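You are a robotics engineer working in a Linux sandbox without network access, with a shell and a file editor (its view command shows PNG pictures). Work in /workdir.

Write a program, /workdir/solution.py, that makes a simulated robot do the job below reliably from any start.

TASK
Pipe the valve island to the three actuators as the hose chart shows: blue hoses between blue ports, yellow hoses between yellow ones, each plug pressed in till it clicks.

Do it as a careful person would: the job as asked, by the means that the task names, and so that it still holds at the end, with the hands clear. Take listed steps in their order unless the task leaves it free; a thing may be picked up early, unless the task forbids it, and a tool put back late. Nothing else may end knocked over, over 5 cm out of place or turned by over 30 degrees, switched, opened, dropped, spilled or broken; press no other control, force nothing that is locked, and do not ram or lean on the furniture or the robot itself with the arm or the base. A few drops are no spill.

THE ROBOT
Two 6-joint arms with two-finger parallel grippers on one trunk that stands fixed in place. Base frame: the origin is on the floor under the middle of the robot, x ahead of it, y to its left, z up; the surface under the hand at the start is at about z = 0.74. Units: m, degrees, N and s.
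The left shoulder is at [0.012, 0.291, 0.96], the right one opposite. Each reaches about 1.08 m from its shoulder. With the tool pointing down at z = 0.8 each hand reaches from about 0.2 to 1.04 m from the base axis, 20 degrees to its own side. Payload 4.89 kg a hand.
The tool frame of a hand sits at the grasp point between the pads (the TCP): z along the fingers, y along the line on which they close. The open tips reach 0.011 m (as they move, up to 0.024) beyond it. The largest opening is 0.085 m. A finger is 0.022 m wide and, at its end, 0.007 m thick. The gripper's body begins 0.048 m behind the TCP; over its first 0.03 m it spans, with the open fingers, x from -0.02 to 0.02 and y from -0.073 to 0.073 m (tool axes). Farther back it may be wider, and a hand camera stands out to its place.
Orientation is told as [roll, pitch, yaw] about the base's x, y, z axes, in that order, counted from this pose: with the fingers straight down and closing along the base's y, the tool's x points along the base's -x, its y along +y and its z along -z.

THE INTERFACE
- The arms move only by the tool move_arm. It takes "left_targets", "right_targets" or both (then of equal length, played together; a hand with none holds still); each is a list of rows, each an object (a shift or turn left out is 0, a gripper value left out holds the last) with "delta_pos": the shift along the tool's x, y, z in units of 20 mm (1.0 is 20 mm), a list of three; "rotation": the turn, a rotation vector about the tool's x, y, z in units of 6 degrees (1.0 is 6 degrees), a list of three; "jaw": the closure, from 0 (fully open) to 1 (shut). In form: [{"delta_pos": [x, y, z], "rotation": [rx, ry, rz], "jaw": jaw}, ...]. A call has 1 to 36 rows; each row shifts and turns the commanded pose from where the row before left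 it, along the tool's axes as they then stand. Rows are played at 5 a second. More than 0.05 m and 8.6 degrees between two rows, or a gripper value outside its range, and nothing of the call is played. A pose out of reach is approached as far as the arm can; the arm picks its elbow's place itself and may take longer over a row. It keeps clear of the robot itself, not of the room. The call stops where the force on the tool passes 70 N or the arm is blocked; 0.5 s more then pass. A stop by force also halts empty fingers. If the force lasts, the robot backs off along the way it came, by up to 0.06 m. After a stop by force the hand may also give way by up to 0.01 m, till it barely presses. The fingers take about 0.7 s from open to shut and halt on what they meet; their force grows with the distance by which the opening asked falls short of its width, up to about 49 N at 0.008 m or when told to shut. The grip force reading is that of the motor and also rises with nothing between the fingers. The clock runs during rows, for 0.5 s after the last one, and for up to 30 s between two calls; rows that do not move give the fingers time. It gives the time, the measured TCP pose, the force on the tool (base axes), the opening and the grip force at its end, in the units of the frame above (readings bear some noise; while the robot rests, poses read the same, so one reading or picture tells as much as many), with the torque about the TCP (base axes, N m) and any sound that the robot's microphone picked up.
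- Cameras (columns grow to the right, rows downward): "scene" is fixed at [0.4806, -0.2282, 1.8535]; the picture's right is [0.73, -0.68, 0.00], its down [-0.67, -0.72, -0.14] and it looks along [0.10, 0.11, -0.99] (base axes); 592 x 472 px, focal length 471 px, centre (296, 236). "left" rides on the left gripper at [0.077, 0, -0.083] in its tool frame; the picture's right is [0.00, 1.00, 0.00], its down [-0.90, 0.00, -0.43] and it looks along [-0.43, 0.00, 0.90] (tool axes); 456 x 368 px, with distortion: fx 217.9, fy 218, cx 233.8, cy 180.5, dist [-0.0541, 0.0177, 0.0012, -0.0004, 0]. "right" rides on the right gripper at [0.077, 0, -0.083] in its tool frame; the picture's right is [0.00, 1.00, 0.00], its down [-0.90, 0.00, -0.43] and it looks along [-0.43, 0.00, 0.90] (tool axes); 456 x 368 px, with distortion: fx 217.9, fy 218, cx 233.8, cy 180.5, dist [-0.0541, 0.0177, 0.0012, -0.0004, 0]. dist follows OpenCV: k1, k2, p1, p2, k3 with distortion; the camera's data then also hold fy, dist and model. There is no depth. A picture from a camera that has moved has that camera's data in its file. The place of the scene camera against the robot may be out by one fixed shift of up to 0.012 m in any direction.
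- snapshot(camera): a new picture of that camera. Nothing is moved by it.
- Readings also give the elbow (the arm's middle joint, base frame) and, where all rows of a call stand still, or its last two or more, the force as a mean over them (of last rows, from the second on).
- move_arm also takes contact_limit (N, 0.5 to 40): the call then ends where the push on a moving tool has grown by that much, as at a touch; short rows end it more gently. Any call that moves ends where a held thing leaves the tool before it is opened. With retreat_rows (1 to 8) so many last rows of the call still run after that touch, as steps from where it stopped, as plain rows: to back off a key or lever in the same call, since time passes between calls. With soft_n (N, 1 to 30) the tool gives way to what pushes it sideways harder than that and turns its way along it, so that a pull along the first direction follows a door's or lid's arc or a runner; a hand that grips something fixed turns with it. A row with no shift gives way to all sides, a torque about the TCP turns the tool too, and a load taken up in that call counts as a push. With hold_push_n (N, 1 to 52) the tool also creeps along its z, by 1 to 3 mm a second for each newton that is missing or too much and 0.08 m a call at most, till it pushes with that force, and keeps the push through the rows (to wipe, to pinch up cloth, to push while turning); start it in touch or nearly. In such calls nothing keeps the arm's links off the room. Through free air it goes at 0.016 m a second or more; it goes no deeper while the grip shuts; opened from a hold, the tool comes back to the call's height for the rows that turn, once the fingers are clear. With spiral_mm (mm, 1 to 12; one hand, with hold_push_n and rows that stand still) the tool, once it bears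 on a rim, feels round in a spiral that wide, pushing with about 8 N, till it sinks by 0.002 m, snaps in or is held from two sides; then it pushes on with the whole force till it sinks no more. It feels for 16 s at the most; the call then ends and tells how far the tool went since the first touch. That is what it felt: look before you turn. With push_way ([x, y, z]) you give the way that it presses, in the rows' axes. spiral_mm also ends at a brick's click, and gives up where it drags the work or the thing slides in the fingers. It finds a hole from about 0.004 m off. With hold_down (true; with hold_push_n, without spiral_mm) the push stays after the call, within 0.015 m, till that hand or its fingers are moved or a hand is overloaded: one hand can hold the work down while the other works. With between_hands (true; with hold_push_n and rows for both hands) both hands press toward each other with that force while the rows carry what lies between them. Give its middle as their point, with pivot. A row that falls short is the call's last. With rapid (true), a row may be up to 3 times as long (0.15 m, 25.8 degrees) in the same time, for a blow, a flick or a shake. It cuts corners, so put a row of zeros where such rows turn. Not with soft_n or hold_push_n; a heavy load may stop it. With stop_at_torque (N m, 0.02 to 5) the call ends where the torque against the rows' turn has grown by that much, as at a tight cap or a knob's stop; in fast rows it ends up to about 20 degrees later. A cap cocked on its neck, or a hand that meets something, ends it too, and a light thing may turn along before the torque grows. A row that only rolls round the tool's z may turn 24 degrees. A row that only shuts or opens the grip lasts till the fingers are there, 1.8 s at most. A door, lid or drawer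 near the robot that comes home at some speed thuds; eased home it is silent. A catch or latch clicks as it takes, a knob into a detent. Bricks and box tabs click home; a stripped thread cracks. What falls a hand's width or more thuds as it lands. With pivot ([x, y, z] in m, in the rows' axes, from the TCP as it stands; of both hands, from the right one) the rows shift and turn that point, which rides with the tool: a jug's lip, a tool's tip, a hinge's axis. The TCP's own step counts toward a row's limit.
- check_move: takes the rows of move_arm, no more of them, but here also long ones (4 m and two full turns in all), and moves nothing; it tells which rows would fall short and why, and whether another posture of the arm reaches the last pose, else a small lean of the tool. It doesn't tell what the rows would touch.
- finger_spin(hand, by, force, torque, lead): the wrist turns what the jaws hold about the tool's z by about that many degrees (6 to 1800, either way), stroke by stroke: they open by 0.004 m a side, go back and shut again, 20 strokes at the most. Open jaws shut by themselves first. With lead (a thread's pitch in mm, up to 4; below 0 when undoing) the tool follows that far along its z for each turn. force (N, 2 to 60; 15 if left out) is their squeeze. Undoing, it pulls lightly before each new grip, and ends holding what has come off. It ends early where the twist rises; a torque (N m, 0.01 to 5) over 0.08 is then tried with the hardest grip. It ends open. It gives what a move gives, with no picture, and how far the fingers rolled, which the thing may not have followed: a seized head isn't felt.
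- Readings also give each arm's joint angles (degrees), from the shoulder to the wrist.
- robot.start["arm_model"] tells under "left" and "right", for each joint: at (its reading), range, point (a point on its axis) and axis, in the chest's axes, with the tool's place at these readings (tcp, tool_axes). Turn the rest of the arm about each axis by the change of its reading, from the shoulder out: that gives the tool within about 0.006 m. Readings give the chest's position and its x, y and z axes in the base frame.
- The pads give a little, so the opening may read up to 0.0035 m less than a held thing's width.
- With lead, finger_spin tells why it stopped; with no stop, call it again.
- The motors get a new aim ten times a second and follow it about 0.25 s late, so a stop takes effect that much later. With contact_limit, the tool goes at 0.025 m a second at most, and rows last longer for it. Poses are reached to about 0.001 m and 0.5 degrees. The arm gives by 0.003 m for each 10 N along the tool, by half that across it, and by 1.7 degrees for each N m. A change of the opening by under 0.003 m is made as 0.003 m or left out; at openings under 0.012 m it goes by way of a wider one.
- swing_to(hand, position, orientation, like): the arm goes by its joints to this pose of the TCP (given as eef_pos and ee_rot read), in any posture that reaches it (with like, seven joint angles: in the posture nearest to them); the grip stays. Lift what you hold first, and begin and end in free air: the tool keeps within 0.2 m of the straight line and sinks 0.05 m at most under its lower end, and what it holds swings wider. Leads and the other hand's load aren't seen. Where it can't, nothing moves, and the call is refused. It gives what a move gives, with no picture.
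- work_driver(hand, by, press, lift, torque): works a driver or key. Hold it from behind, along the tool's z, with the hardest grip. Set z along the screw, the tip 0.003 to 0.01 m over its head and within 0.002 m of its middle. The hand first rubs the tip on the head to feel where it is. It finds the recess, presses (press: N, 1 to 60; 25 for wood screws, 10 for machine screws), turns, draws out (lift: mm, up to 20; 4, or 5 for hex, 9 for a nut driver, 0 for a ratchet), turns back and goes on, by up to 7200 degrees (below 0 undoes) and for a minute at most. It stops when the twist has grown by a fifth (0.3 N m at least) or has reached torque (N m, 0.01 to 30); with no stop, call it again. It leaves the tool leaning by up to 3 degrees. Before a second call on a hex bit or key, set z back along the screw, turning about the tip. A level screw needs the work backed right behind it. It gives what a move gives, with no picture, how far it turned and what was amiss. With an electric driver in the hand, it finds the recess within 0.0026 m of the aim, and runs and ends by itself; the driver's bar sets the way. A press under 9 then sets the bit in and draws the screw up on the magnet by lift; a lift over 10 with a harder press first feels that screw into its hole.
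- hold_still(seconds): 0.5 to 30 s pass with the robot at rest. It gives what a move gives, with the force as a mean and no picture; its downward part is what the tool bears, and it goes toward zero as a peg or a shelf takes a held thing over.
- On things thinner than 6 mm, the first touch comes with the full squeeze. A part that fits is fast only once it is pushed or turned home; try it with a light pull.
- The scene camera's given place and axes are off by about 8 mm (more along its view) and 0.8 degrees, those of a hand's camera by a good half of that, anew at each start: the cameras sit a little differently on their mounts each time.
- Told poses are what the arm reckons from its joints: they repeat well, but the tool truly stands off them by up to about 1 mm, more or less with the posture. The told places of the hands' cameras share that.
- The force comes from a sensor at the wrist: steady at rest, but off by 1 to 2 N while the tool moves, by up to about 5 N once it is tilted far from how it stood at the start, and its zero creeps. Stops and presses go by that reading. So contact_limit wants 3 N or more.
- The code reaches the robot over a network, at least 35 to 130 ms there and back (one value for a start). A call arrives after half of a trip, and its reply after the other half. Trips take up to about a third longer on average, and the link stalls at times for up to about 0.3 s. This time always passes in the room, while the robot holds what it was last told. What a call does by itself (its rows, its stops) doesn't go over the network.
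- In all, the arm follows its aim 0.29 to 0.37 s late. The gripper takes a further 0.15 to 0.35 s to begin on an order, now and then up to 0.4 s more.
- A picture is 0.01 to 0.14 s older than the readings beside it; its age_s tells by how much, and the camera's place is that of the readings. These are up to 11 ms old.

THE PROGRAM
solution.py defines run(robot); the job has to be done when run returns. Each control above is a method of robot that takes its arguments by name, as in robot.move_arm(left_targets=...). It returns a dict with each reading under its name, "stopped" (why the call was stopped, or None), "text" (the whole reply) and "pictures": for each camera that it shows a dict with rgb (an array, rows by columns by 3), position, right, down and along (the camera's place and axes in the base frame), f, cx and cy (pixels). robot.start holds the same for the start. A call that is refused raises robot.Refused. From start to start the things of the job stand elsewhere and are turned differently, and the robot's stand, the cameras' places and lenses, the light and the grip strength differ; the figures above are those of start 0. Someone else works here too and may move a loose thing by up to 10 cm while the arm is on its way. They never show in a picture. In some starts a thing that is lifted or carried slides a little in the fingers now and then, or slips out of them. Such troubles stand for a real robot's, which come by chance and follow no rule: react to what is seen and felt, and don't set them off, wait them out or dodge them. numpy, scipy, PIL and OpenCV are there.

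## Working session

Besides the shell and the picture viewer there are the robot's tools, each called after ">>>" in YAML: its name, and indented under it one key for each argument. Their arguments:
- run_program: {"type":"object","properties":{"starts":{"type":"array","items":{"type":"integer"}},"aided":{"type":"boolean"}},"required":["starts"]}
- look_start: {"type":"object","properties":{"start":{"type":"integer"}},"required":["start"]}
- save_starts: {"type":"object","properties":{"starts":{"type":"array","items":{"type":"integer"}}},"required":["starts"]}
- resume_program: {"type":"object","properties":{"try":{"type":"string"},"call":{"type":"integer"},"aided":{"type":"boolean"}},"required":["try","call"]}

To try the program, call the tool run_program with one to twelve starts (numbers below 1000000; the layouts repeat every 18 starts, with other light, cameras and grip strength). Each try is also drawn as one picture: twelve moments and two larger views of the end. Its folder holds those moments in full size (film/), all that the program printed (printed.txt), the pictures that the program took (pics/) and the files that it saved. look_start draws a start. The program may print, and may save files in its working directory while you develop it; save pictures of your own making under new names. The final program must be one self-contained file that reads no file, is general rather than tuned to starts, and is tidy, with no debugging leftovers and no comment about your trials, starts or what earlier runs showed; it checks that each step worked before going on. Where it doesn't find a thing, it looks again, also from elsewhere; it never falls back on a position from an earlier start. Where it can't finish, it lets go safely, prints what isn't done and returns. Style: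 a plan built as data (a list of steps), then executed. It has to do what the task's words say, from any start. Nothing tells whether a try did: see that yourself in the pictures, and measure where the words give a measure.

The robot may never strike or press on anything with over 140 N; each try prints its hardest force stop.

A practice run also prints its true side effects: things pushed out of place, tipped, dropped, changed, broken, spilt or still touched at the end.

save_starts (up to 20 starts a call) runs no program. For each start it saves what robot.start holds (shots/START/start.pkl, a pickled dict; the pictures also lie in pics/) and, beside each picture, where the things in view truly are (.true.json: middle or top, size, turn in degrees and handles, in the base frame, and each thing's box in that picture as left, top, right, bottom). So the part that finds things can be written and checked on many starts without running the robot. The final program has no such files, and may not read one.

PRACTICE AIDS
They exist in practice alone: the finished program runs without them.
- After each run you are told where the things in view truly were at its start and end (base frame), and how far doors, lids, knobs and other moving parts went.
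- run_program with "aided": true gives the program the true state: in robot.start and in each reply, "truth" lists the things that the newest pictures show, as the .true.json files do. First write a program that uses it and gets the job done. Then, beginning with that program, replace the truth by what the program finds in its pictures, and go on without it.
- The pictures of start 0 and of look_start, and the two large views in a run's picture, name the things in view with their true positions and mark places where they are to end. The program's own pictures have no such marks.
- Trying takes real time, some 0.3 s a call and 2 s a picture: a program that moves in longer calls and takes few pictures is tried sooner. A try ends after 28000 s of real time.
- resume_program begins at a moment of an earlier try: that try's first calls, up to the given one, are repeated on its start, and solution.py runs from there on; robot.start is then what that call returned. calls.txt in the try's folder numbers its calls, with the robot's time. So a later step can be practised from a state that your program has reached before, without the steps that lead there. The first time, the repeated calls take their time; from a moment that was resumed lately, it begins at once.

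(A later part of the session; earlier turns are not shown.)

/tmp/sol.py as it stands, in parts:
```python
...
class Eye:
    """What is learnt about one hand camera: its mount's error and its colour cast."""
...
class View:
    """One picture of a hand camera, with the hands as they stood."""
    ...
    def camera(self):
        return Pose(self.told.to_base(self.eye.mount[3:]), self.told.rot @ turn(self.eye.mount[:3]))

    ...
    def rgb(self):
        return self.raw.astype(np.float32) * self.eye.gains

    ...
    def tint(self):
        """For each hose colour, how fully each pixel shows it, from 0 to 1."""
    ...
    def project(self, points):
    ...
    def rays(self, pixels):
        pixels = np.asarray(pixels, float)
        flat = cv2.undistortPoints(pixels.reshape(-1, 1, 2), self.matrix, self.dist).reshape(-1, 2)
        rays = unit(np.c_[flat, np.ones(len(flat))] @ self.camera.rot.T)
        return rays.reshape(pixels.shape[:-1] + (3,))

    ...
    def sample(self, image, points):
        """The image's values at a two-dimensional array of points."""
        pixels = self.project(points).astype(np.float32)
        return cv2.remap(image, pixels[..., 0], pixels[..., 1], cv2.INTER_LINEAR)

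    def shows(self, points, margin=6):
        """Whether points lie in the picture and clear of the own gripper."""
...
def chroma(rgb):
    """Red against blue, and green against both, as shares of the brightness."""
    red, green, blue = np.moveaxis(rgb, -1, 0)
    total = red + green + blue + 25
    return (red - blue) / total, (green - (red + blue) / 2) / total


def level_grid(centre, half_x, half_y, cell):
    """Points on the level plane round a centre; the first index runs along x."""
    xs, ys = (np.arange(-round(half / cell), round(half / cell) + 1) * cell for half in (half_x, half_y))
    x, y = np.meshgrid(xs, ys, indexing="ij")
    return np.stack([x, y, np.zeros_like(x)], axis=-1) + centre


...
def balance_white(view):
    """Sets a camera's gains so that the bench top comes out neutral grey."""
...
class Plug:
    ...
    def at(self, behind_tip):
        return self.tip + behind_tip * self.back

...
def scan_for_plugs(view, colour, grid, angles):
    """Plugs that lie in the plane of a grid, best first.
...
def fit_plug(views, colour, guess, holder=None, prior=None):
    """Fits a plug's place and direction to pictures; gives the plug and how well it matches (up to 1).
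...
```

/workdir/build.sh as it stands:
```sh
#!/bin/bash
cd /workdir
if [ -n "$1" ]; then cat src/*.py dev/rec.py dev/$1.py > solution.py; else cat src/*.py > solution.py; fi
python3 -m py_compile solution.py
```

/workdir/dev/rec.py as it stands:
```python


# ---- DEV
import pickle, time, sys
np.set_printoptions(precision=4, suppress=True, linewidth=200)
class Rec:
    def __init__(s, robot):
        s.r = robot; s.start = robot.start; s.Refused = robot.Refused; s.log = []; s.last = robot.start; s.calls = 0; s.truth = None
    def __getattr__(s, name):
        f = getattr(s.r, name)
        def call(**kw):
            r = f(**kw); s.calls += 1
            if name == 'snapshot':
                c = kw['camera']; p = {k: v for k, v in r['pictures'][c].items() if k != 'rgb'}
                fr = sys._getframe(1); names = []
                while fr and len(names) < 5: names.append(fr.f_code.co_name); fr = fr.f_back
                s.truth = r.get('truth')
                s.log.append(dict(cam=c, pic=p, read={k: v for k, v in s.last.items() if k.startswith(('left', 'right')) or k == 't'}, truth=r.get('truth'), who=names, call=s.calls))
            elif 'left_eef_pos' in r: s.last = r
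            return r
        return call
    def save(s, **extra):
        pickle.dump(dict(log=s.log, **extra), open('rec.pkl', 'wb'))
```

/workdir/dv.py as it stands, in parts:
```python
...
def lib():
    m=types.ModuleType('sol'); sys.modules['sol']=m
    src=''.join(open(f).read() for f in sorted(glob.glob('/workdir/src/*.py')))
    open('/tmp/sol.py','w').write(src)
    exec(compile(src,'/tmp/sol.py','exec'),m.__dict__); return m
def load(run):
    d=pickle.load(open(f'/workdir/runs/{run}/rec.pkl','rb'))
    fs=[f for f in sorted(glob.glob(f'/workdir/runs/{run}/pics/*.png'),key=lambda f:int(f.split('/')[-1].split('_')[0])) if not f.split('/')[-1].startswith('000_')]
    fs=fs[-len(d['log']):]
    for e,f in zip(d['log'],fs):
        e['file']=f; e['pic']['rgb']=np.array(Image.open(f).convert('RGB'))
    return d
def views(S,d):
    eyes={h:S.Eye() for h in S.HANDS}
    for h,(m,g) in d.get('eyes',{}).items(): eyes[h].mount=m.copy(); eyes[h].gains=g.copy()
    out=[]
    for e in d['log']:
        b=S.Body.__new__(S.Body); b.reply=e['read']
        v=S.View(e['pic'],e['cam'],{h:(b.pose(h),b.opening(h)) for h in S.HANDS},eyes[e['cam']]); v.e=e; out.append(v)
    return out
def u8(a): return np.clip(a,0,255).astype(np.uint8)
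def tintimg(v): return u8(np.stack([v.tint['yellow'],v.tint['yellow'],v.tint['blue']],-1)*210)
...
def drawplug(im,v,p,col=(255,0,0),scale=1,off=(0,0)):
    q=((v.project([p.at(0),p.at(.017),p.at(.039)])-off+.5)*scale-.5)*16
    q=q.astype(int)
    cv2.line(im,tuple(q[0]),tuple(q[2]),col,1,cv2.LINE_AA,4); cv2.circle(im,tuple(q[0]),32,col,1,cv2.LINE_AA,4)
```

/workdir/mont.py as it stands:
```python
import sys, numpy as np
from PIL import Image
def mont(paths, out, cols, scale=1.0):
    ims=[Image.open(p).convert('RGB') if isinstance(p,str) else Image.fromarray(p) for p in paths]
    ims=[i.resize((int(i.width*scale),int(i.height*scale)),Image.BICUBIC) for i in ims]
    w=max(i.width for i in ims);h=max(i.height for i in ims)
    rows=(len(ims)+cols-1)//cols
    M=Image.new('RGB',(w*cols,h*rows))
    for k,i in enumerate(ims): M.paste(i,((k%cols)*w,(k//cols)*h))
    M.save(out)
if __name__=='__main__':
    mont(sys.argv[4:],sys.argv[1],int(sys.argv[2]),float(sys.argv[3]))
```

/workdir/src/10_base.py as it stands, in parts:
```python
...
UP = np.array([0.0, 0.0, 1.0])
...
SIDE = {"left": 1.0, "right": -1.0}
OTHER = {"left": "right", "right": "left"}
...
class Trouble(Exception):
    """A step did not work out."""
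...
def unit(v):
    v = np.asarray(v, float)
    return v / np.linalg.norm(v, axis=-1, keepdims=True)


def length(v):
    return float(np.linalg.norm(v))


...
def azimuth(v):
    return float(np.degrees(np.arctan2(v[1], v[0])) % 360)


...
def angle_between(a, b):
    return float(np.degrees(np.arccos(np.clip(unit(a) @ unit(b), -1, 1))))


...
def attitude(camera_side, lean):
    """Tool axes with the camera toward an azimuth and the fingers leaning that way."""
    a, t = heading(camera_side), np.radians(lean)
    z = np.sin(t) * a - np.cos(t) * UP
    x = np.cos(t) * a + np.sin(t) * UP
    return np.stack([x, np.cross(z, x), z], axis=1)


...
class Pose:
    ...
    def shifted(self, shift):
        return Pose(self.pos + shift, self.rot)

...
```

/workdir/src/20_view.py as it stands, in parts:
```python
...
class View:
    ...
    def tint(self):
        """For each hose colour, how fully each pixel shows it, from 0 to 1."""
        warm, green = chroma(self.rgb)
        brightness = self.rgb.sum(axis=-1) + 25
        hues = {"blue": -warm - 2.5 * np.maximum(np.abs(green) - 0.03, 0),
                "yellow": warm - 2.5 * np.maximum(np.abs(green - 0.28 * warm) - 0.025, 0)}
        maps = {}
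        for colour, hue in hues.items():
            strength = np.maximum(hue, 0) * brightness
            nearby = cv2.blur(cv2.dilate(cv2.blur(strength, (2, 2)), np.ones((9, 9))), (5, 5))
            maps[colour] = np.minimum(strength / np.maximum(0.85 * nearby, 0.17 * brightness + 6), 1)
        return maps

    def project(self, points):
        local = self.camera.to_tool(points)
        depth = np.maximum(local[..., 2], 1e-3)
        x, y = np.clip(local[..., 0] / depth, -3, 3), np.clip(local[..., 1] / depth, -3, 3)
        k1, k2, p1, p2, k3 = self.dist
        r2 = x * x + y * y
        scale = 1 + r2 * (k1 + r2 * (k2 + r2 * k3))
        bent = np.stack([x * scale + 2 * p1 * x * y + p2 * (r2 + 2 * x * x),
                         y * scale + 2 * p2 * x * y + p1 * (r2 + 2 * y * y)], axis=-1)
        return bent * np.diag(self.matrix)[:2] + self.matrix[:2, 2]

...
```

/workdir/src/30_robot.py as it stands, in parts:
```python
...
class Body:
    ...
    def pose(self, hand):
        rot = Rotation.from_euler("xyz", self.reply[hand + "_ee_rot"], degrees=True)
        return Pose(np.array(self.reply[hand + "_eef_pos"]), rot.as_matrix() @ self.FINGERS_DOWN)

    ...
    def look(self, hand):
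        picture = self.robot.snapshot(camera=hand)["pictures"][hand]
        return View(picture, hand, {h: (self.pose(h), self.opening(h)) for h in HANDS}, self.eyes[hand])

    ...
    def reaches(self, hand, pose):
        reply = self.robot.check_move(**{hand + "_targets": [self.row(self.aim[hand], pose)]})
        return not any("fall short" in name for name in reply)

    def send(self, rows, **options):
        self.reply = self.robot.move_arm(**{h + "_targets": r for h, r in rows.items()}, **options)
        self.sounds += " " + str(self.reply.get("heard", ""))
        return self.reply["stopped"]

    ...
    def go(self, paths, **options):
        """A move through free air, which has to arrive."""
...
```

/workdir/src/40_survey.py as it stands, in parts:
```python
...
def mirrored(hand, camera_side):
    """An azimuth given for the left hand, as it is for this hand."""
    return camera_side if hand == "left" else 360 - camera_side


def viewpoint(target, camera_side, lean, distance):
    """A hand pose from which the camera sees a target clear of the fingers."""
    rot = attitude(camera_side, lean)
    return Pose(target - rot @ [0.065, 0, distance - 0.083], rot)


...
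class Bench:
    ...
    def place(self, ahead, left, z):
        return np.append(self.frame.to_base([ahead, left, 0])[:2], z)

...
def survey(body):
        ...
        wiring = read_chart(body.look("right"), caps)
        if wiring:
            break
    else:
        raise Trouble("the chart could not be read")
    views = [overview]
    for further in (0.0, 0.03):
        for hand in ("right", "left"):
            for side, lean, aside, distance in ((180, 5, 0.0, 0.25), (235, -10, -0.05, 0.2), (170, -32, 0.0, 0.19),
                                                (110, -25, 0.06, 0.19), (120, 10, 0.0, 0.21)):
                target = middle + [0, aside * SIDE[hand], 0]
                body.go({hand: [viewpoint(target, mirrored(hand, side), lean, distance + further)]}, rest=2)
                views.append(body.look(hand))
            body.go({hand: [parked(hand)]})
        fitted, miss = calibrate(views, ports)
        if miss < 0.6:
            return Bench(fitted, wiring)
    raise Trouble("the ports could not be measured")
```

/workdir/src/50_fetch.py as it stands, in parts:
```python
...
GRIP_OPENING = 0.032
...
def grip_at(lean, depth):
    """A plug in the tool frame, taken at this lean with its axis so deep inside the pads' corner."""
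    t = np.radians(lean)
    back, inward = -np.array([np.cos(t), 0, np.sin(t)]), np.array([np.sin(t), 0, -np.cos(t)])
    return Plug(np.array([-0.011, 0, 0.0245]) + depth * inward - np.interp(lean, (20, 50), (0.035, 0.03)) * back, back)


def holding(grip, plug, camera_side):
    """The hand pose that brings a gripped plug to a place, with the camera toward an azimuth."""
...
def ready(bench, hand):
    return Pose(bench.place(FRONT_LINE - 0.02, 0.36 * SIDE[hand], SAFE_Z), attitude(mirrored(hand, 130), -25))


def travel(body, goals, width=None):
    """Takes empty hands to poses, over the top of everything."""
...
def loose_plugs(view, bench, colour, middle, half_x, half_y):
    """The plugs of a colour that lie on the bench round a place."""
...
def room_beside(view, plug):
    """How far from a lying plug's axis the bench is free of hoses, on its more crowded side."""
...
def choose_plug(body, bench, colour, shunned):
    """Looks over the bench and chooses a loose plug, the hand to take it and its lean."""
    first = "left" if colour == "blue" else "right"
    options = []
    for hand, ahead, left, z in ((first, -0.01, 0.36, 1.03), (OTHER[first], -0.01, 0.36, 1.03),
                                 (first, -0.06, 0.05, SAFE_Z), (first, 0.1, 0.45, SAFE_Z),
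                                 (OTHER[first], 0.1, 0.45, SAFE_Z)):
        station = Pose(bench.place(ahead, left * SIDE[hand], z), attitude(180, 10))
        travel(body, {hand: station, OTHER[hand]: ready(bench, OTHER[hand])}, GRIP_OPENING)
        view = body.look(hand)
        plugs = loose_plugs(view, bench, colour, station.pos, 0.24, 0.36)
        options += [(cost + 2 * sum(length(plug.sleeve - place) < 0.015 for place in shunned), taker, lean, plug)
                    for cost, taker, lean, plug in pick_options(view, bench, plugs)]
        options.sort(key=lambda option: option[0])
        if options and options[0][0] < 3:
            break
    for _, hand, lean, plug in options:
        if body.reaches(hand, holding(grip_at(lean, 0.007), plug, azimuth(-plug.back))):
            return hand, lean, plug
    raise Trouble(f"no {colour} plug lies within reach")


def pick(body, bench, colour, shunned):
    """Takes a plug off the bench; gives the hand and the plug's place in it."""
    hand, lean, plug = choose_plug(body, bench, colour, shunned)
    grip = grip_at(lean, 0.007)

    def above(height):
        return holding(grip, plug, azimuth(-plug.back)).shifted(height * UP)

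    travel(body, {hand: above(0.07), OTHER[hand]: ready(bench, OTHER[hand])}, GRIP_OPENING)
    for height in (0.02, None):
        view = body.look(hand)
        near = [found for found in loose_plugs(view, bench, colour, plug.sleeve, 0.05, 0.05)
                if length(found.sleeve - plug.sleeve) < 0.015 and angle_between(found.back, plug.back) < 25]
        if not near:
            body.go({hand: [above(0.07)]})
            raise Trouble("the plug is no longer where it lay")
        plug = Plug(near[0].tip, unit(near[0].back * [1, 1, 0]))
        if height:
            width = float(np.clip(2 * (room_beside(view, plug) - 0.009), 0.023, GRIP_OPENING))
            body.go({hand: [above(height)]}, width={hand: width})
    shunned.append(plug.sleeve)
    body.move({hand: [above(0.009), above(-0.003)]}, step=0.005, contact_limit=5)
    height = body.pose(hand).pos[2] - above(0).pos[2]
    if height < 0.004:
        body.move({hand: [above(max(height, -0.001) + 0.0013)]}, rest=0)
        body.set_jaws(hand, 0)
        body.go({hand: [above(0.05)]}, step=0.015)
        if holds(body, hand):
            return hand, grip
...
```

>>> run_program:
  starts: [0]
  aided: true

```text
start 0: the program ran to its end; ended at 31 s after 21 calls; force stops 0; side effects: none; picture: runs/012_start0/film.png
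truly, at the start (base frame, m): blue air hose middle [0.522, 0.093, 0.744]; blue hose plug middle [0.518, -0.095, 0.747], turned -180.0 degrees; blue hose plug middle [0.517, 0.281, 0.747], turned 0.0 degrees; blue air hose middle [0.564, 0.089, 0.744]; blue hose plug middle [0.562, -0.099, 0.747], turned -179.0 degrees; blue hose plug middle [0.557, 0.277, 0.747], turned 1.0 degrees; blue air hose middle [0.657, 0.063, 0.744]; blue hose plug middle [0.639, -0.124, 0.747], turned 176.0 degrees; blue hose plug middle [0.665, 0.251, 0.747], turned -4.0 degrees; yellow air hose middle [0.511, -0.395, 0.744]; yellow hose plug middle [0.507, -0.207, 0.747], turned 0.0 degrees; yellow hose plug middle [0.505, -0.583, 0.747], turned 180.0 degrees; yellow air hose middle [0.563, -0.422, 0.744]; yellow hose plug middle [0.555, -0.235, 0.747], turned 1.0 degrees; yellow hose plug middle [0.562, -0.611, 0.747], turned -179.0 degrees; yellow air hose middle [0.63, -0.397, 0.744]
truly, at the end (base frame, m): blue air hose middle [0.522, 0.093, 0.744]; blue hose plug middle [0.518, -0.095, 0.747], turned -180.0 degrees; blue hose plug middle [0.517, 0.281, 0.747], turned 0.0 degrees; blue air hose middle [0.564, 0.089, 0.744]; blue hose plug middle [0.562, -0.099, 0.747], turned -179.0 degrees; blue hose plug middle [0.557, 0.277, 0.747], turned 1.0 degrees; blue air hose middle [0.657, 0.063, 0.744]; blue hose plug middle [0.639, -0.124, 0.747], turned 176.0 degrees; blue hose plug middle [0.665, 0.251, 0.747], turned -4.0 degrees; yellow air hose middle [0.511, -0.395, 0.744]; yellow hose plug middle [0.507, -0.207, 0.747], turned 0.0 degrees; yellow hose plug middle [0.505, -0.583, 0.747], turned 180.0 degrees; yellow air hose middle [0.563, -0.422, 0.744]; yellow hose plug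 middle [0.555, -0.235, 0.747], turned 1.0 degrees; yellow hose plug middle [0.562, -0.611, 0.747], turned -179.0 degrees; yellow air hose middle [0.63, -0.397, 0.744]
trouble the left hand did not reach its goal
```

```bash
cd /workdir && cut -c1-260 runs/012_start0/calls.txt | tail -8; python3 - <<'EOF'
from dv import *
for r in ['012_start0','011_start0']:
    d=load(r)
    for e in d['log'][-5:]:
        print(r,e['cam'],e['read']['t'],e['read']['left_eef_pos'],e['read']['left_ee_rot'],e['read']['left_joint angles'])
EOF
```

```text
14 18.4 s snapshot
15 21.1 s move_arm
16 21.2 s snapshot
17 23.3 s move_arm
18 23.4 s snapshot
19 26.6 s move_arm
20 30.3 s move_arm
21 31.2 s move_arm
012_start0 right 12.5 [0.5503, 0.4195, 1.0501] [0.2, -0.2, -0.3] [-15.7, -1.4, 0.0, 105.1, 104.0, 90.1, -16.0]
012_start0 right 15.3 [0.5503, 0.4195, 1.0501] [0.2, -0.2, -0.3] [-15.7, -1.4, 0.0, 105.1, 104.0, 90.1, -16.0]
012_start0 right 18.3 [0.5503, 0.4194, 1.0501] [0.2, -0.2, -0.3] [-15.7, -1.4, 0.0, 105.1, 104.0, 90.1, -16.0]
012_start0 right 21.1 [0.5503, 0.4195, 1.0501] [0.2, -0.2, -0.3] [-15.7, -1.4, 0.0, 105.1, 104.0, 90.1, -16.0]
012_start0 right 23.3 [0.5502, 0.4196, 1.0501] [0.2, -0.2, -0.2] [-15.7, -1.4, 0.0, 105.1, 104.0, 90.1, -16.0]
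011_start0 left 31.5 [0.7721, -0.0756, 0.9794] [-0.2, 4.1, 0.1] [25.4, 68.7, 0.0, 4.6, 69.6, 88.0, 25.4]
011_start0 left 34.3 [0.7183, -0.0896, 0.945] [-1.0, -10.5, 55.1] [31.5, 51.3, 0.0, 45.4, 98.3, 100.4, 86.4]
011_start0 left 37.5 [0.6917, -0.0748, 0.9433] [0.2, -32.7, -9.9] [32.1, 37.0, 0.0, 84.2, 151.9, 101.9, 18.9]
011_start0 left 40.5 [0.6977, -0.0281, 0.9424] [0.8, -25.1, -70.3] [19.3, 34.2, 0.0, 83.1, 134.4, 71.3, -47.9]
011_start0 left 42.7 [0.7317, -0.1374, 0.9329] [0.4, 6.0, -60.9] [31.8, 73.6, 0.0, 1.3, 69.8, 93.3, -29.0]
```

```bash
cd /workdir && cat > ik.py <<'EOF'
import pickle, numpy as np
from scipy.spatial.transform import Rotation as Ro
st=pickle.load(open('/workdir/shots/0/start.pkl','rb'))
AM=st['arm_model']
CH=np.array(st['chest position'])
def geom(h):
    m=AM[h]; J=m['joints'] if 'joints' in m else None
    return m
if __name__=='__main__':
    import json; print(json.dumps(AM['left'])[:1500])
EOF
python3 ik.py; cat > t3.py <<'EOF'
from dv import *
import g
S=lib()
for s in range(18):
    st=pickle.load(open(f'shots/{s}/start.pkl','rb')); p=st['pictures']['scene']
    v=S.View(p,'left',{'left':(None,0.0)},S.Eye()); v.shows=lambda P,m=6,v=v: np.all((v.project(P)>0)&(v.project(P)<v.size),-1)
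    S.balance_white(v)
    w,gr=S.chroma(v.rgb)
    G=S.level_grid([0.83,-0.05,0.79],0.14,0.45,0.002)
    red=v.sample(((w>.2)&(gr<-.08)).astype(np.float32),G); teal=v.sample(((w<-.15)&(gr>.04)).astype(np.float32),G)
    from scipy import ndimage as nd
    def two(m,sg):
        k=np.zeros((1,61)); k[0,[5,55]]=1
        b=nd.gaussian_filter(m,[6,2]); sc=np.minimum(np.roll(b,25,1),np.roll(b,-25,1)); at=np.unravel_index(sc.argmax(),sc.shape); return G[at][:2],sc.max()
    (r,a),(t,b)=two(red,1),two(teal,-1)
    print(s,(r-[.092,.17]).round(3),(t-[.092,-.17]).round(3),round(a,2),round(b,2))
EOF
python3 t3.py
```

```text
{"at": [20.32, 11.82, 0.0, 86.95, 98.72, 90.02, 20.28], "range": [[-170.0, 170.0], [-95.0, 112.0], [0.0, 0.0], [2.0, 164.0], [-66.0, 273.0], [-170.0, 170.0], [-175.0, 175.0]], "point": [[0.06, 0.42, 0.0], [0.0121, 0.2906, 0.0], [0.0121, 0.2906, 0.0], [0.1392, 0.3832, 0.416], [0.5025, 0.2487, 0.3562], [0.4584, 0.1296, 0.3562], [0.5521, 0.0949, 0.2562]], "axis": [[0.0, 0.0, -1.0], [0.3473, 0.9378, 0.0], [0.0, 0.0, 0.0], [0.3473, 0.9378, 0.0], [-0.3473, -0.9378, 0.0], [0.9378, -0.3473, -0.0008], [0.0007, -0.0006, 1.0]], "slides": [false, false, false, false, false, false, false], "tcp": [0.552, 0.095, 0.1141], "tool_axes": [[-1.0, 0.0007, 0.0007], [0.0007, 1.0, 0.0006], [-0.0007, 0.0006, -1.0]]}
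0 [ 0.696 -0.162] [ 0.698 -0.164] 0.56 0.49
1 [ 0.682 -0.086] [ 0.678 -0.086] 0.51 0.58
2 [ 0.694 -0.084] [ 0.688 -0.088] 0.49 0.49
3 [ 0.734 -0.154] [ 0.764 -0.158] 0.48 0.43
4 [ 0.702 -0.038] [ 0.698 -0.044] 0.55 0.47
5 [ 0.692 -0.22 ] [ 0.698 -0.22 ] 0.6 0.63
6 [ 0.722 -0.06 ] [ 0.72 -0.06] 0.52 0.6
7 [ 0.666 -0.058] [ 0.672 -0.076] 0.06 0.42
8 [0.674 0.008] [ 0.598 -0.33 ] 0.46 0.0
9 [0.762 0.004] [ 0.762 -0.002] 0.45 0.49
10 [ 0.692 -0.088] [ 0.658 -0.09 ] 0.56 0.13
11 [ 0.7   -0.066] [ 0.7   -0.066] 0.56 0.57
12 [ 0.672 -0.188] [ 0.676 -0.192] 0.45 0.47
13 [ 0.744 -0.142] [ 0.744 -0.144] 0.6 0.6
14 [ 0.706 -0.108] [ 0.694 -0.11 ] 0.61 0.48
15 [ 0.836 -0.026] [ 0.836 -0.028] 0.53 0.52
16 [ 0.688 -0.104] [ 0.678 -0.104] 0.55 0.53
17 [ 0.802 -0.086] [ 0.806 -0.088] 0.48 0.56
```

```bash
cd /workdir && cat > ik.py <<'EOF'
import numpy as np
def slack(hand,pose):
    sg=1 if hand=='left' else -1
    W=pose.pos-0.242*pose.rot[:,2]-[0.06,0.42*sg,0.96]
    r=np.hypot(*W[:2]); a=np.arctan2(W[1],W[0])+sg*np.arcsin(0.1333/r)
    rad=np.array([np.cos(a),np.sin(a),0]); n=np.cross([0,0,1.],rad)
    ax=np.cross(pose.rot[:,2],n); s=np.linalg.norm(ax); ax/=s
    P=W-0.0997*ax
    return 0.817-np.hypot(P@rad,P[2]), np.degrees(np.arcsin(min(s,1)))
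EOF
cat > t3.py <<'EOF'
from dv import *
from ik import slack
S=lib()
print(slack('left',S.Pose(np.array([0.7721,-0.0756,0.9794]),S.attitude(180,4))), slack('right',S.Pose(np.array([0.76,0,0.9]),S.attitude(180,25))))
g=S.grip_at(50,0.007)
for isl in [(0.836,-0.026),(0.803,-0.087),(0.762,0.004),(0.695,-0.22),(0.744,-0.143)]:
    print(isl)
    for name,h,d,z,sides in [('Ry','left',(.092,.152),.824,(80,90,100,120,140)),('V3y','right',(0,-.092),.796,(180,200,220)),('Kb','right',(.092,.018),.824,(280,270,255,240,225,210)),('Ky','left',(.092,-.018),.824,(90,105,120,135)),('V1y','left',(0,.056),.796,(140,160,180)),('V2y','left',(0,-.018),.796,(150,165,180)),('Tb','right',(.092,-.152),.824,(280,270,255,240))]:
        print('  ',name,h,[ (s,[round(slack(h,S.holding(g,S.Plug(np.array([isl[0]+d[0],isl[1]+d[1],zz]),S.UP),s))[0]*1000) for zz in (z-.012,.97)]) for s in sides])
EOF
python3 t3.py
```

```text
(np.float64(0.00023942898027240478), np.float64(88.278321587277)) (np.float64(-0.011827720218860138), np.float64(82.02384726912216))
(0.836, -0.026)
   Ry left [(80, [13, -20]), (90, [46, 14]), (100, [76, 46]), (120, [124, 97]), (140, [153, 129])]
   V3y right [(180, [233, 208]), (200, [247, 222]), (220, [241, 213])]
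   Kb right [(280, [-8, -39]), (270, [23, -6]), (255, [62, 36]), (240, [91, 67]), (225, [109, 87]), (210, [117, 96])]
   Ky left [(90, [7, -20]), (105, [44, 19]), (120, [71, 48]), (135, [88, 66])]
   V1y left [(140, [208, 183]), (160, [209, 185]), (180, [190, 166])]
   V2y left [(150, [174, 152]), (165, [166, 144]), (180, [148, 125])]
   Tb right [(280, [18, -17]), (270, [51, 18]), (255, [97, 66]), (240, [133, 105])]
(0.803, -0.087)
   Ry left [(80, [37, 4]), (90, [69, 37]), (100, [97, 67]), (120, [141, 115]), (140, [166, 142])]
   V3y right [(180, [289, 261]), (200, [301, 272]), (220, [291, 260])]
   Kb right [(280, [38, 4]), (270, [70, 38]), (255, [111, 82]), (240, [142, 116]), (225, [163, 138]), (210, [172, 149])]
   Ky left [(90, [16, -11]), (105, [50, 26]), (120, [75, 52]), (135, [88, 67])]
   V1y left [(140, [209, 185]), (160, [206, 182]), (180, [182, 158])]
   V2y left [(150, [168, 145]), (165, [156, 134]), (180, [135, 112])]
   Tb right [(280, [52, 15]), (270, [86, 50]), (255, [134, 100]), (240, [173, 142])]
(0.762, 0.004)
   Ry left [(80, [90, 53]), (90, [124, 87]), (100, [154, 120]), (120, [204, 173]), (140, [234, 207])]
   V3y right [(180, [285, 257]), (200, [303, 275]), (220, [302, 272])]
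   Kb right [(280, [55, 23]), (270, [85, 55]), (255, [122, 95]), (240, [149, 124]), (225, [165, 142]), (210, [170, 147])]
   Ky left [(90, [88, 57]), (105, [125, 97]), (120, [152, 127]), (135, [169, 145])]
   V1y left [(140, [290, 261]), (160, [290, 262]), (180, [270, 242])]
   V2y left [(150, [255, 229]), (165, [245, 220]), (180, [226, 200])]
   Tb right [(280, [89, 52]), (270, [123, 87]), (255, [167, 134]), (240, [202, 172])]
(0.695, -0.22)
   Ry left [(80, [103, 69]), (90, [131, 100]), (100, [155, 126]), (120, [189, 163]), (140, [203, 179])]
   V3y right [(180, [438, 400]), (200, [442, 401]), (220, [422, 377])]
   Kb right [(280, [159, 117]), (270, [194, 152]), (255, [241, 202]), (240, [279, 243]), (225, [306, 273]), (210, [320, 290])]
   Ky left [(90, [46, 21]), (105, [73, 50]), (120, [91, 69]), (135, [97, 76])]
   V1y left [(140, [216, 192]), (160, [201, 177]), (180, [169, 143])]
   V2y left [(150, [156, 133]), (165, [137, 114]), (180, [110, 86])]
   Tb right [(280, [144, 99]), (270, [178, 134]), (255, [230, 187]), (240, [277, 236])]
(0.744, -0.143)
   Ry left [(80, [81, 47]), (90, [112, 80]), (100, [139, 109]), (120, [178, 152]), (140, [199, 174])]
   V3y right [(180, [366, 334]), (200, [375, 342]), (220, [363, 326])]
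   Kb right [(280, [105, 67]), (270, [138, 102]), (255, [181, 148]), (240, [215, 185]), (225, [238, 210]), (210, [249, 223])]
   Ky left [(90, [45, 18]), (105, [76, 52]), (120, [97, 75]), (135, [107, 86])]
   V1y left [(140, [229, 203]), (160, [219, 195]), (180, [191, 166])]
   V2y left [(150, [177, 155]), (165, [162, 139]), (180, [138, 114])]
   Tb right [(280, [107, 66]), (270, [142, 102]), (255, [192, 153]), (240, [234, 199])]
```

```bash
cd /workdir && python3 - <<'EOF'
s=open('src/30_robot.py').read()
s=s.replace('''    def send(self''','''    def within_reach(self, hand, pose):
        """The pose, drawn toward the hand's shoulder till the arm gets there with some to spare."""
        inward = unit((np.array([0.06, 0.42 * SIDE[hand], 0]) - pose.pos) * [1, 1, 0])
        for _ in range(6):
            if self.reaches(hand, pose.shifted(-0.015 * inward)):
                break
            pose = pose.shifted(0.03 * inward)
        return pose

    def send(self''')
open('src/30_robot.py','w').write(s)
s=open('src/40_survey.py').read()
s=s.replace('''((180, 5, 0.0, 0.25), (235, -10, -0.05, 0.2), (170, -32, 0.0, 0.19),
                                                (110, -25, 0.06, 0.19), (120, 10, 0.0, 0.21)):''','''((180, -3, 0.02, 0.25), (230, -12, 0.0, 0.2), (170, -32, -0.04, 0.19),
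                                                (105, -27, 0.07, 0.19), (125, 0, 0.04, 0.21)):''')
s=s.replace('''                body.go({hand: [viewpoint(target, mirrored(hand, side), lean, distance + further)]}, rest=2)''','''                station = viewpoint(target, mirrored(hand, side), lean, distance + further)
                body.go({hand: [body.within_reach(hand, station)]}, rest=2)''')
open('src/40_survey.py','w').write(s)
s=open('src/50_fetch.py').read()
s=s.replace("station = Pose(bench.place(ahead, left * SIDE[hand], z), attitude(180, 10))","station = body.within_reach(hand, Pose(bench.place(ahead, left * SIDE[hand], z), attitude(180, 10)))")
open('src/50_fetch.py','w').write(s)
EOF
./build.sh fetch1
```

```text
(no output)
```

>>> run_program:
  starts: [0]
  aided: true

```text
start 0: the program ran to its end; ended at 55 s after 49 calls; force stops 0; side effects: none; picture: runs/013_start0/film.png
truly, at the start (base frame, m): blue air hose middle [0.522, 0.093, 0.744]; blue hose plug middle [0.518, -0.095, 0.747], turned -180.0 degrees; blue hose plug middle [0.517, 0.281, 0.747], turned 0.0 degrees; blue air hose middle [0.564, 0.089, 0.744]; blue hose plug middle [0.562, -0.099, 0.747], turned -179.0 degrees; blue hose plug middle [0.557, 0.277, 0.747], turned 1.0 degrees; blue air hose middle [0.657, 0.063, 0.744]; blue hose plug middle [0.639, -0.124, 0.747], turned 176.0 degrees; blue hose plug middle [0.665, 0.251, 0.747], turned -4.0 degrees; yellow air hose middle [0.511, -0.395, 0.744]; yellow hose plug middle [0.507, -0.207, 0.747], turned 0.0 degrees; yellow hose plug middle [0.505, -0.583, 0.747], turned 180.0 degrees; yellow air hose middle [0.563, -0.422, 0.744]; yellow hose plug middle [0.555, -0.235, 0.747], turned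 1.0 degrees; yellow hose plug middle [0.562, -0.611, 0.747], turned -179.0 degrees; yellow air hose middle [0.63, -0.397, 0.744]
truly, at the end (base frame, m): blue air hose middle [0.522, 0.093, 0.744]; blue hose plug middle [0.518, -0.095, 0.747], turned -180.0 degrees; blue hose plug middle [0.517, 0.281, 0.747], turned 0.0 degrees; blue air hose middle [0.564, 0.089, 0.744]; blue hose plug middle [0.562, -0.099, 0.747], turned -179.0 degrees; blue hose plug middle [0.557, 0.277, 0.747], turned 1.0 degrees; blue air hose middle [0.657, 0.063, 0.744]; blue hose plug middle [0.639, -0.124, 0.747], turned 176.0 degrees; blue hose plug middle [0.665, 0.251, 0.747], turned -4.0 degrees; yellow air hose middle [0.511, -0.395, 0.744]; yellow hose plug middle [0.507, -0.207, 0.747], turned 0.0 degrees; yellow hose plug middle [0.505, -0.583, 0.747], turned 180.0 degrees; yellow air hose middle [0.563, -0.422, 0.744]; yellow hose plug middle [0.555, -0.235, 0.747], turned 1.0 degrees; yellow hose plug middle [0.562, -0.611, 0.747], turned -179.0 degrees; yellow air hose middle [0.63, -0.397, 0.744]
[1, 2, 0] 44.2 42
trouble the plug is no longer where it lay
```

```bash
cd /workdir && cat > t1.py <<'EOF'
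from dv import *
S=lib()
V=views(S,load('013_start0'))
ims=[]
for v in V[-2:]:
    print(v.e['who'],v.hands[v.hand][0].pos,v.hands[v.hand][1])
    im=u8(v.rgb); yy,xx=np.mgrid[:368,:456]; P=v.camera.pos+0.2*v.rays(np.stack([xx,yy],-1)); im[~v.shows(P)]//=2
    grid=S.level_grid([0.62,-0.58,0.7475],0.14,0.1,0.0015)
    for p,sc in S.scan_for_plugs(v,'yellow',grid,np.arange(0,360,10)):
        q,m=S.fit_plug([v],'yellow',p,prior=S.lying); print(q.sleeve,S.azimuth(-q.back),sc,m); drawplug(im,v,q)
    ims+=[im,tintimg(v)]
mont(ims,'v/a.png',2,1.0)
EOF
python3 t1.py
```

```text
['look', 'choose_plug', 'pick', 'run', '<module>'] [ 0.6777 -0.5102  1.0294] 0.032
[ 0.5065 -0.5775  0.747 ] 268.90951093943676 0.533641517162323 0.9347073365914362
[ 0.6106 -0.5794  0.747 ] 265.3522133478115 0.4742870330810547 0.9160213696873186
[ 0.5627 -0.6056  0.747 ] 270.9679393995336 0.46607622504234314 0.920268008143906
['look', 'pick', 'run', '<module>', '_run_code'] [ 0.6114 -0.5651  0.8331] 0.032
```

View /workdir/v/a.png

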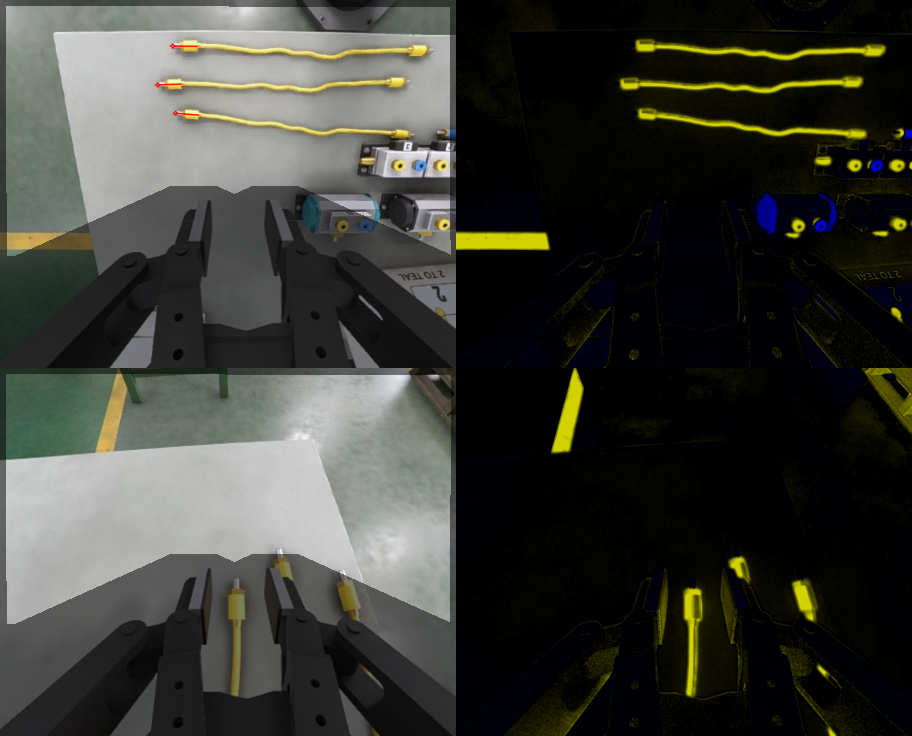

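```bash
cd /workdir && cat > t1.py <<'EOF'
from dv import *
S=lib()
V=views(S,load('013_start0'))
v=V[-2]
for r in range(77,92): print(r,v.raw[r,175],v.rgb[r,175].round(),np.round(S.chroma(v.rgb[r,175]),2),v.tint['yellow'][r,175].round(2))
v=V[-1]
for c in range(224,250,2): print(c,v.raw[238,c],v.rgb[238,c].round(),np.round(S.chroma(v.rgb[238,c]),2),v.tint['yellow'][238,c].round(2))
EOF
python3 t1.py
```

```text
77 [156 134 110] [150. 143. 129.] [0.05 0.01] 0.26
78 [167 142 103] [161. 152. 121.] [0.09 0.02] 0.48
79 [223 196 139] [215. 210. 163.] [0.09 0.03] 0.47
80 [255 235 165] [246. 252. 193.] [0.07 0.05] 0.41
81 [255 239 155] [246. 256. 181.] [0.09 0.06] 0.38
82 [255 233 129] [246. 249. 151.] [0.14 0.08] 0.57
83 [255 223 100] [246. 239. 117.] [0.21 0.09] 0.83
84 [253 214  80] [244. 229.  94.] [0.25 0.1 ] 1.0
85 [255 210  73] [246. 225.  85.] [0.28 0.1 ] 1.0
86 [246 198  61] [237. 212.  71.] [0.3  0.11] 1.0
87 [230 183  60] [221. 196.  70.] [0.3 0.1] 1.0
88 [204 165  74] [196. 177.  87.] [0.23 0.07] 0.79
89 [126 100  50] [121. 107.  59.] [0.2  0.05] 0.45
90 [108  92  69] [104.  98.  81.] [0.08 0.02] 0.17
91 [112 100  86] [108. 107. 101.] [0.02 0.01] 0.06
224 [114 102  90] [110. 109. 105.] [0.01 0.  ] 0.07
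226 [107  93  75] [103. 100.  88.] [0.05 0.01] 0.13
228 [176 142  69] [169. 152.  81.] [0.21 0.06] 0.63
230 [238 189  53] [229. 202.  62.] [0.32 0.11] 1.0
232 [252 206  71] [243. 220.  83.] [0.28 0.1 ] 1.0
234 [254 215  82] [245. 230.  96.] [0.25 0.1 ] 0.98
236 [254 225  93] [245. 241. 109.] [0.22 0.1 ] 0.8
238 [254 236 130] [245. 253. 152.] [0.14 0.08] 0.52
240 [255 239 156] [246. 256. 183.] [0.09 0.06] 0.37
242 [255 238 146] [246. 255. 171.] [0.11 0.07] 0.44
244 [229 199 121] [221. 213. 142.] [0.13 0.05] 0.73
246 [127 106  79] [122. 113.  92.] [0.08 0.02] 0.45
248 [136 117 100] [131. 125. 117.] [0.03 0.  ] 0.19
```

```bash
cd /workdir && python3 - <<'EOF'
s=open('src/20_view.py').read()
a=s.index('        hues = {"blue"'); b=s.index('    def project')
s=s[:a]+'''        hues = {"blue": -warm - 2.5 * np.maximum(np.abs(green) - 0.03, 0),
                "yellow": warm - 2.5 * np.maximum(np.abs(green - 0.28 * warm - 0.008) - 0.033, 0)}
        maps = {}
        for colour, hue in hues.items():
            gloss = 0.6 * np.clip(brightness - 540, 0, 130) * np.clip((hue - 0.035) / 0.03, 0, 1)
            strength = np.maximum(hue, 0) * brightness + gloss
            nearby = cv2.blur(cv2.dilate(cv2.blur(strength, (2, 2)), np.ones((9, 9))), (5, 5))
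            maps[colour] = np.minimum(strength / np.maximum(0.8 * nearby, 0.17 * brightness + 6), 1)
        return maps

'''+s[b:]
open('src/20_view.py','w').write(s)
s=open('src/50_fetch.py').read()
a=s.index('    travel(body, {hand: above(0.07), OTHER'); b=s.index('    shunned.append(plug.sleeve)')
s=s[:a]+'''    travel(body, {hand: above(0.07).shifted(0.055 * plug.back), OTHER[hand]: ready(bench, OTHER[hand])}, GRIP_OPENING)
    view = body.look(hand)
    near = [found for found in loose_plugs(view, bench, colour, plug.sleeve, 0.05, 0.05)
            if length(found.sleeve - plug.sleeve) < 0.015 and angle_between(found.back, plug.back) < 25]
    if not near:
        raise Trouble("the plug is no longer where it lay")
    plug = near[0]
    width = float(np.clip(2 * (room_beside(view, plug) - 0.009), 0.023, GRIP_OPENING))
    body.go({hand: [above(0.016)]}, width={hand: width})
    seen, match = fit_plug([body.look(hand)], colour, plug, prior=lying)
    if match < 0.6 or length(seen.sleeve - plug.sleeve) > 0.006:
        body.go({hand: [above(0.07)]})
        raise Trouble("the plug is not between the fingers")
'''+s[b:]
s=s.replace("""        return holding(grip, plug, azimuth(-plug.back)).shifted(height * UP)
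""","""        return holding(grip, Plug(plug.tip, unit(plug.back * [1, 1, 0])), azimuth(-plug.back)).shifted(height * UP)
""")
open('src/50_fetch.py','w').write(s)
EOF
cat > t1.py <<'EOF'
from dv import *
import json,time
S=lib()
def truth(s): return [t for t in json.load(open(f'shots/{s}/pics/000_scene.true.json'))['things'] if 'plug' in t['name']]
for s in range(9):
    V=views(S,load(f'010_start{s}')); T=truth(s)
    S.balance_white(V[0]); S.balance_white(V[3])
    for v,c in ((V[2],'yellow'),(V[3],'blue')):
        grid=S.level_grid([0.68,v.camera.pos[1],0.7475],0.25,0.36,0.0015)
        F=S.scan_for_plugs(v,c,grid,np.arange(0,360,10))
        o=[]
        for p,sc in F:
            q,m=S.fit_plug([v],c,p,prior=S.lying)
            d=min(np.linalg.norm(np.array(x['centre'])-q.at(.022)) for x in T)
            if m>.7:o.append(f'{sc*100:.0f}/{m*100:.0f}'+('' if d<.012 else '!'))
        print(s,c[0],' '.join(o[:12]),end=' | ')
    print()
EOF
python3 t1.py; ./build.sh fetch1
```

```text
0 y 84/98 82/98 82/98 81/98 80/98! 65/98! | 0 b 86/95 82/95 80/94 | 
1 y 80/99 76/98 73/95! 71/98! 67/97 67/96 54/76! 43/82! | 1 b 83/86 81/92 79/92 75/87 73/86 62/92 | 
2 y 84/98 81/98 80/97 76/98! 69/97 68/98! | 2 b 82/91 79/92 75/84 75/85 74/86 70/92 | 
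3 y 85/98 83/96 81/98 76/98! 72/96 68/85! | 3 b 78/93 75/92 75/87 67/92 | 
4 y 79/98 72/98 72/98 69/98! | 4 b 87/86! 86/93 79/89! 78/93 77/85! 77/91 | 
5 y 79/98 74/98 74/95 72/95! 69/96! 65/95 41/80! | 5 b 77/93 70/93 64/94 40/70! | 
6 y 84/99 81/98 76/99 75/99! 74/98! 71/98 55/76! 45/81! 40/78! | 6 b 80/88 78/93 78/88 77/92 72/91 69/86 | 
7 y 73/97 69/96 68/96 64/96 62/96! 57/96! | 7 b 87/94 76/90 71/89 70/86 | 
8 y 87/99 82/99 81/99 77/99! 68/98! 48/79! 42/77! | 8 b 80/92 80/88 75/87 75/89 75/89 74/91 | 
```

>>> run_program:
  starts: [0]
  aided: true

```text
start 0: the program ran to its end; ended at 90 s after 70 calls; force stops 0; side effects: ai hose yellow2 a is still touched; ai hose yellow2 b is still touched; picture: runs/014_start0/film.png
truly, at the start (base frame, m): blue air hose middle [0.522, 0.093, 0.744]; blue hose plug middle [0.518, -0.095, 0.747], turned -180.0 degrees; blue hose plug middle [0.517, 0.281, 0.747], turned 0.0 degrees; blue air hose middle [0.564, 0.089, 0.744]; blue hose plug middle [0.562, -0.099, 0.747], turned -179.0 degrees; blue hose plug middle [0.557, 0.277, 0.747], turned 1.0 degrees; blue air hose middle [0.657, 0.063, 0.744]; blue hose plug middle [0.639, -0.124, 0.747], turned 176.0 degrees; blue hose plug middle [0.665, 0.251, 0.747], turned -4.0 degrees; yellow air hose middle [0.511, -0.395, 0.744]; yellow hose plug middle [0.507, -0.207, 0.747], turned 0.0 degrees; yellow hose plug middle [0.505, -0.583, 0.747], turned 180.0 degrees; yellow air hose middle [0.563, -0.422, 0.744]; yellow hose plug middle [0.555, -0.235, 0.747], turned 1.0 degrees; yellow hose plug middle [0.562, -0.611, 0.747], turned -179.0 degrees; yellow air hose middle [0.63, -0.397, 0.744]
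truly, at the end (base frame, m): blue air hose middle [0.522, 0.093, 0.744]; blue hose plug middle [0.518, -0.095, 0.747], turned -180.0 degrees; blue hose plug middle [0.517, 0.281, 0.747], turned 0.0 degrees; blue air hose middle [0.564, 0.089, 0.744]; blue hose plug middle [0.562, -0.099, 0.747], turned -179.0 degrees; blue hose plug middle [0.557, 0.277, 0.747], turned 1.0 degrees; blue air hose middle [0.657, 0.063, 0.744]; blue hose plug middle [0.639, -0.124, 0.747], turned 176.0 degrees; blue hose plug middle [0.665, 0.251, 0.747], turned -4.0 degrees; yellow air hose middle [0.511, -0.395, 0.744]; yellow hose plug middle [0.507, -0.207, 0.747], turned 0.0 degrees; yellow hose plug middle [0.505, -0.583, 0.747], turned 180.0 degrees; yellow air hose middle [0.563, -0.422, 0.744]; yellow hose plug middle [0.555, -0.235, 0.747], turned 1.0 degrees; yellow hose plug middle [0.562, -0.611, 0.747], turned -179.0 degrees; yellow air hose middle [0.597, -0.146, 1.0]
[1, 2, 0] 44.4 42
right 0.0158 62.4 54
exp [ 0.5832 -0.0054  0.815 ] 70.1 55
0.0139 86.9 67
left [ 2.063  -0.0664  0.2016] 7.486013017491525 0.8808116670398979 (array([ 21.7,  -3.1, 154.8]), 90, 7.5, -179.0)
right [ 1.8122 -0.0613 -2.5301] 6.5381187621275245 0.9644396810166777 (array([ 26.4,  34.8, 154.8]), 90, 6.5, 1.0)
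```

```bash
cd /workdir && cat > t1.py <<'EOF'
from dv import *
S=lib()
V=views(S,load('014_start0'))
ims=[]
for v in V[-9:]:
    T=[t for t in v.e['truth'] if 'plug' in t['name'] and t['centre'][2]>.76]
    print(v.e['who'][1],v.hand,v.e['read']['t'],[(t['centre'],t['tilt'],t['yaw']) for t in T])
    ims.append(u8(v.rgb))
mont(ims,'v/a.png',3,1.0)
EOF
python3 t1.py
```

```text
pick right 54.6 []
pick right 56.1 []
take_hanging left 73.9 [([0.595, 0.0, 0.821], 3, 20.0)]
take_hanging left 76.3 [([0.596, 0.006, 0.822], 4, 19.0)]
take_hanging left 79.3 [([0.596, 0.006, 0.822], 4, 19.0)]
take_hanging left 81.9 [([0.596, 0.006, 0.822], 4, 19.0)]
take_hanging left 85.2 [([0.596, 0.006, 0.822], 4, 19.0), ([0.582, -0.141, 1.047], 21, -152.0)]
measure_grips left 90.2 [([0.583, -0.101, 0.903], 1, 44.0)]
measure_grips right 90.2 []
```

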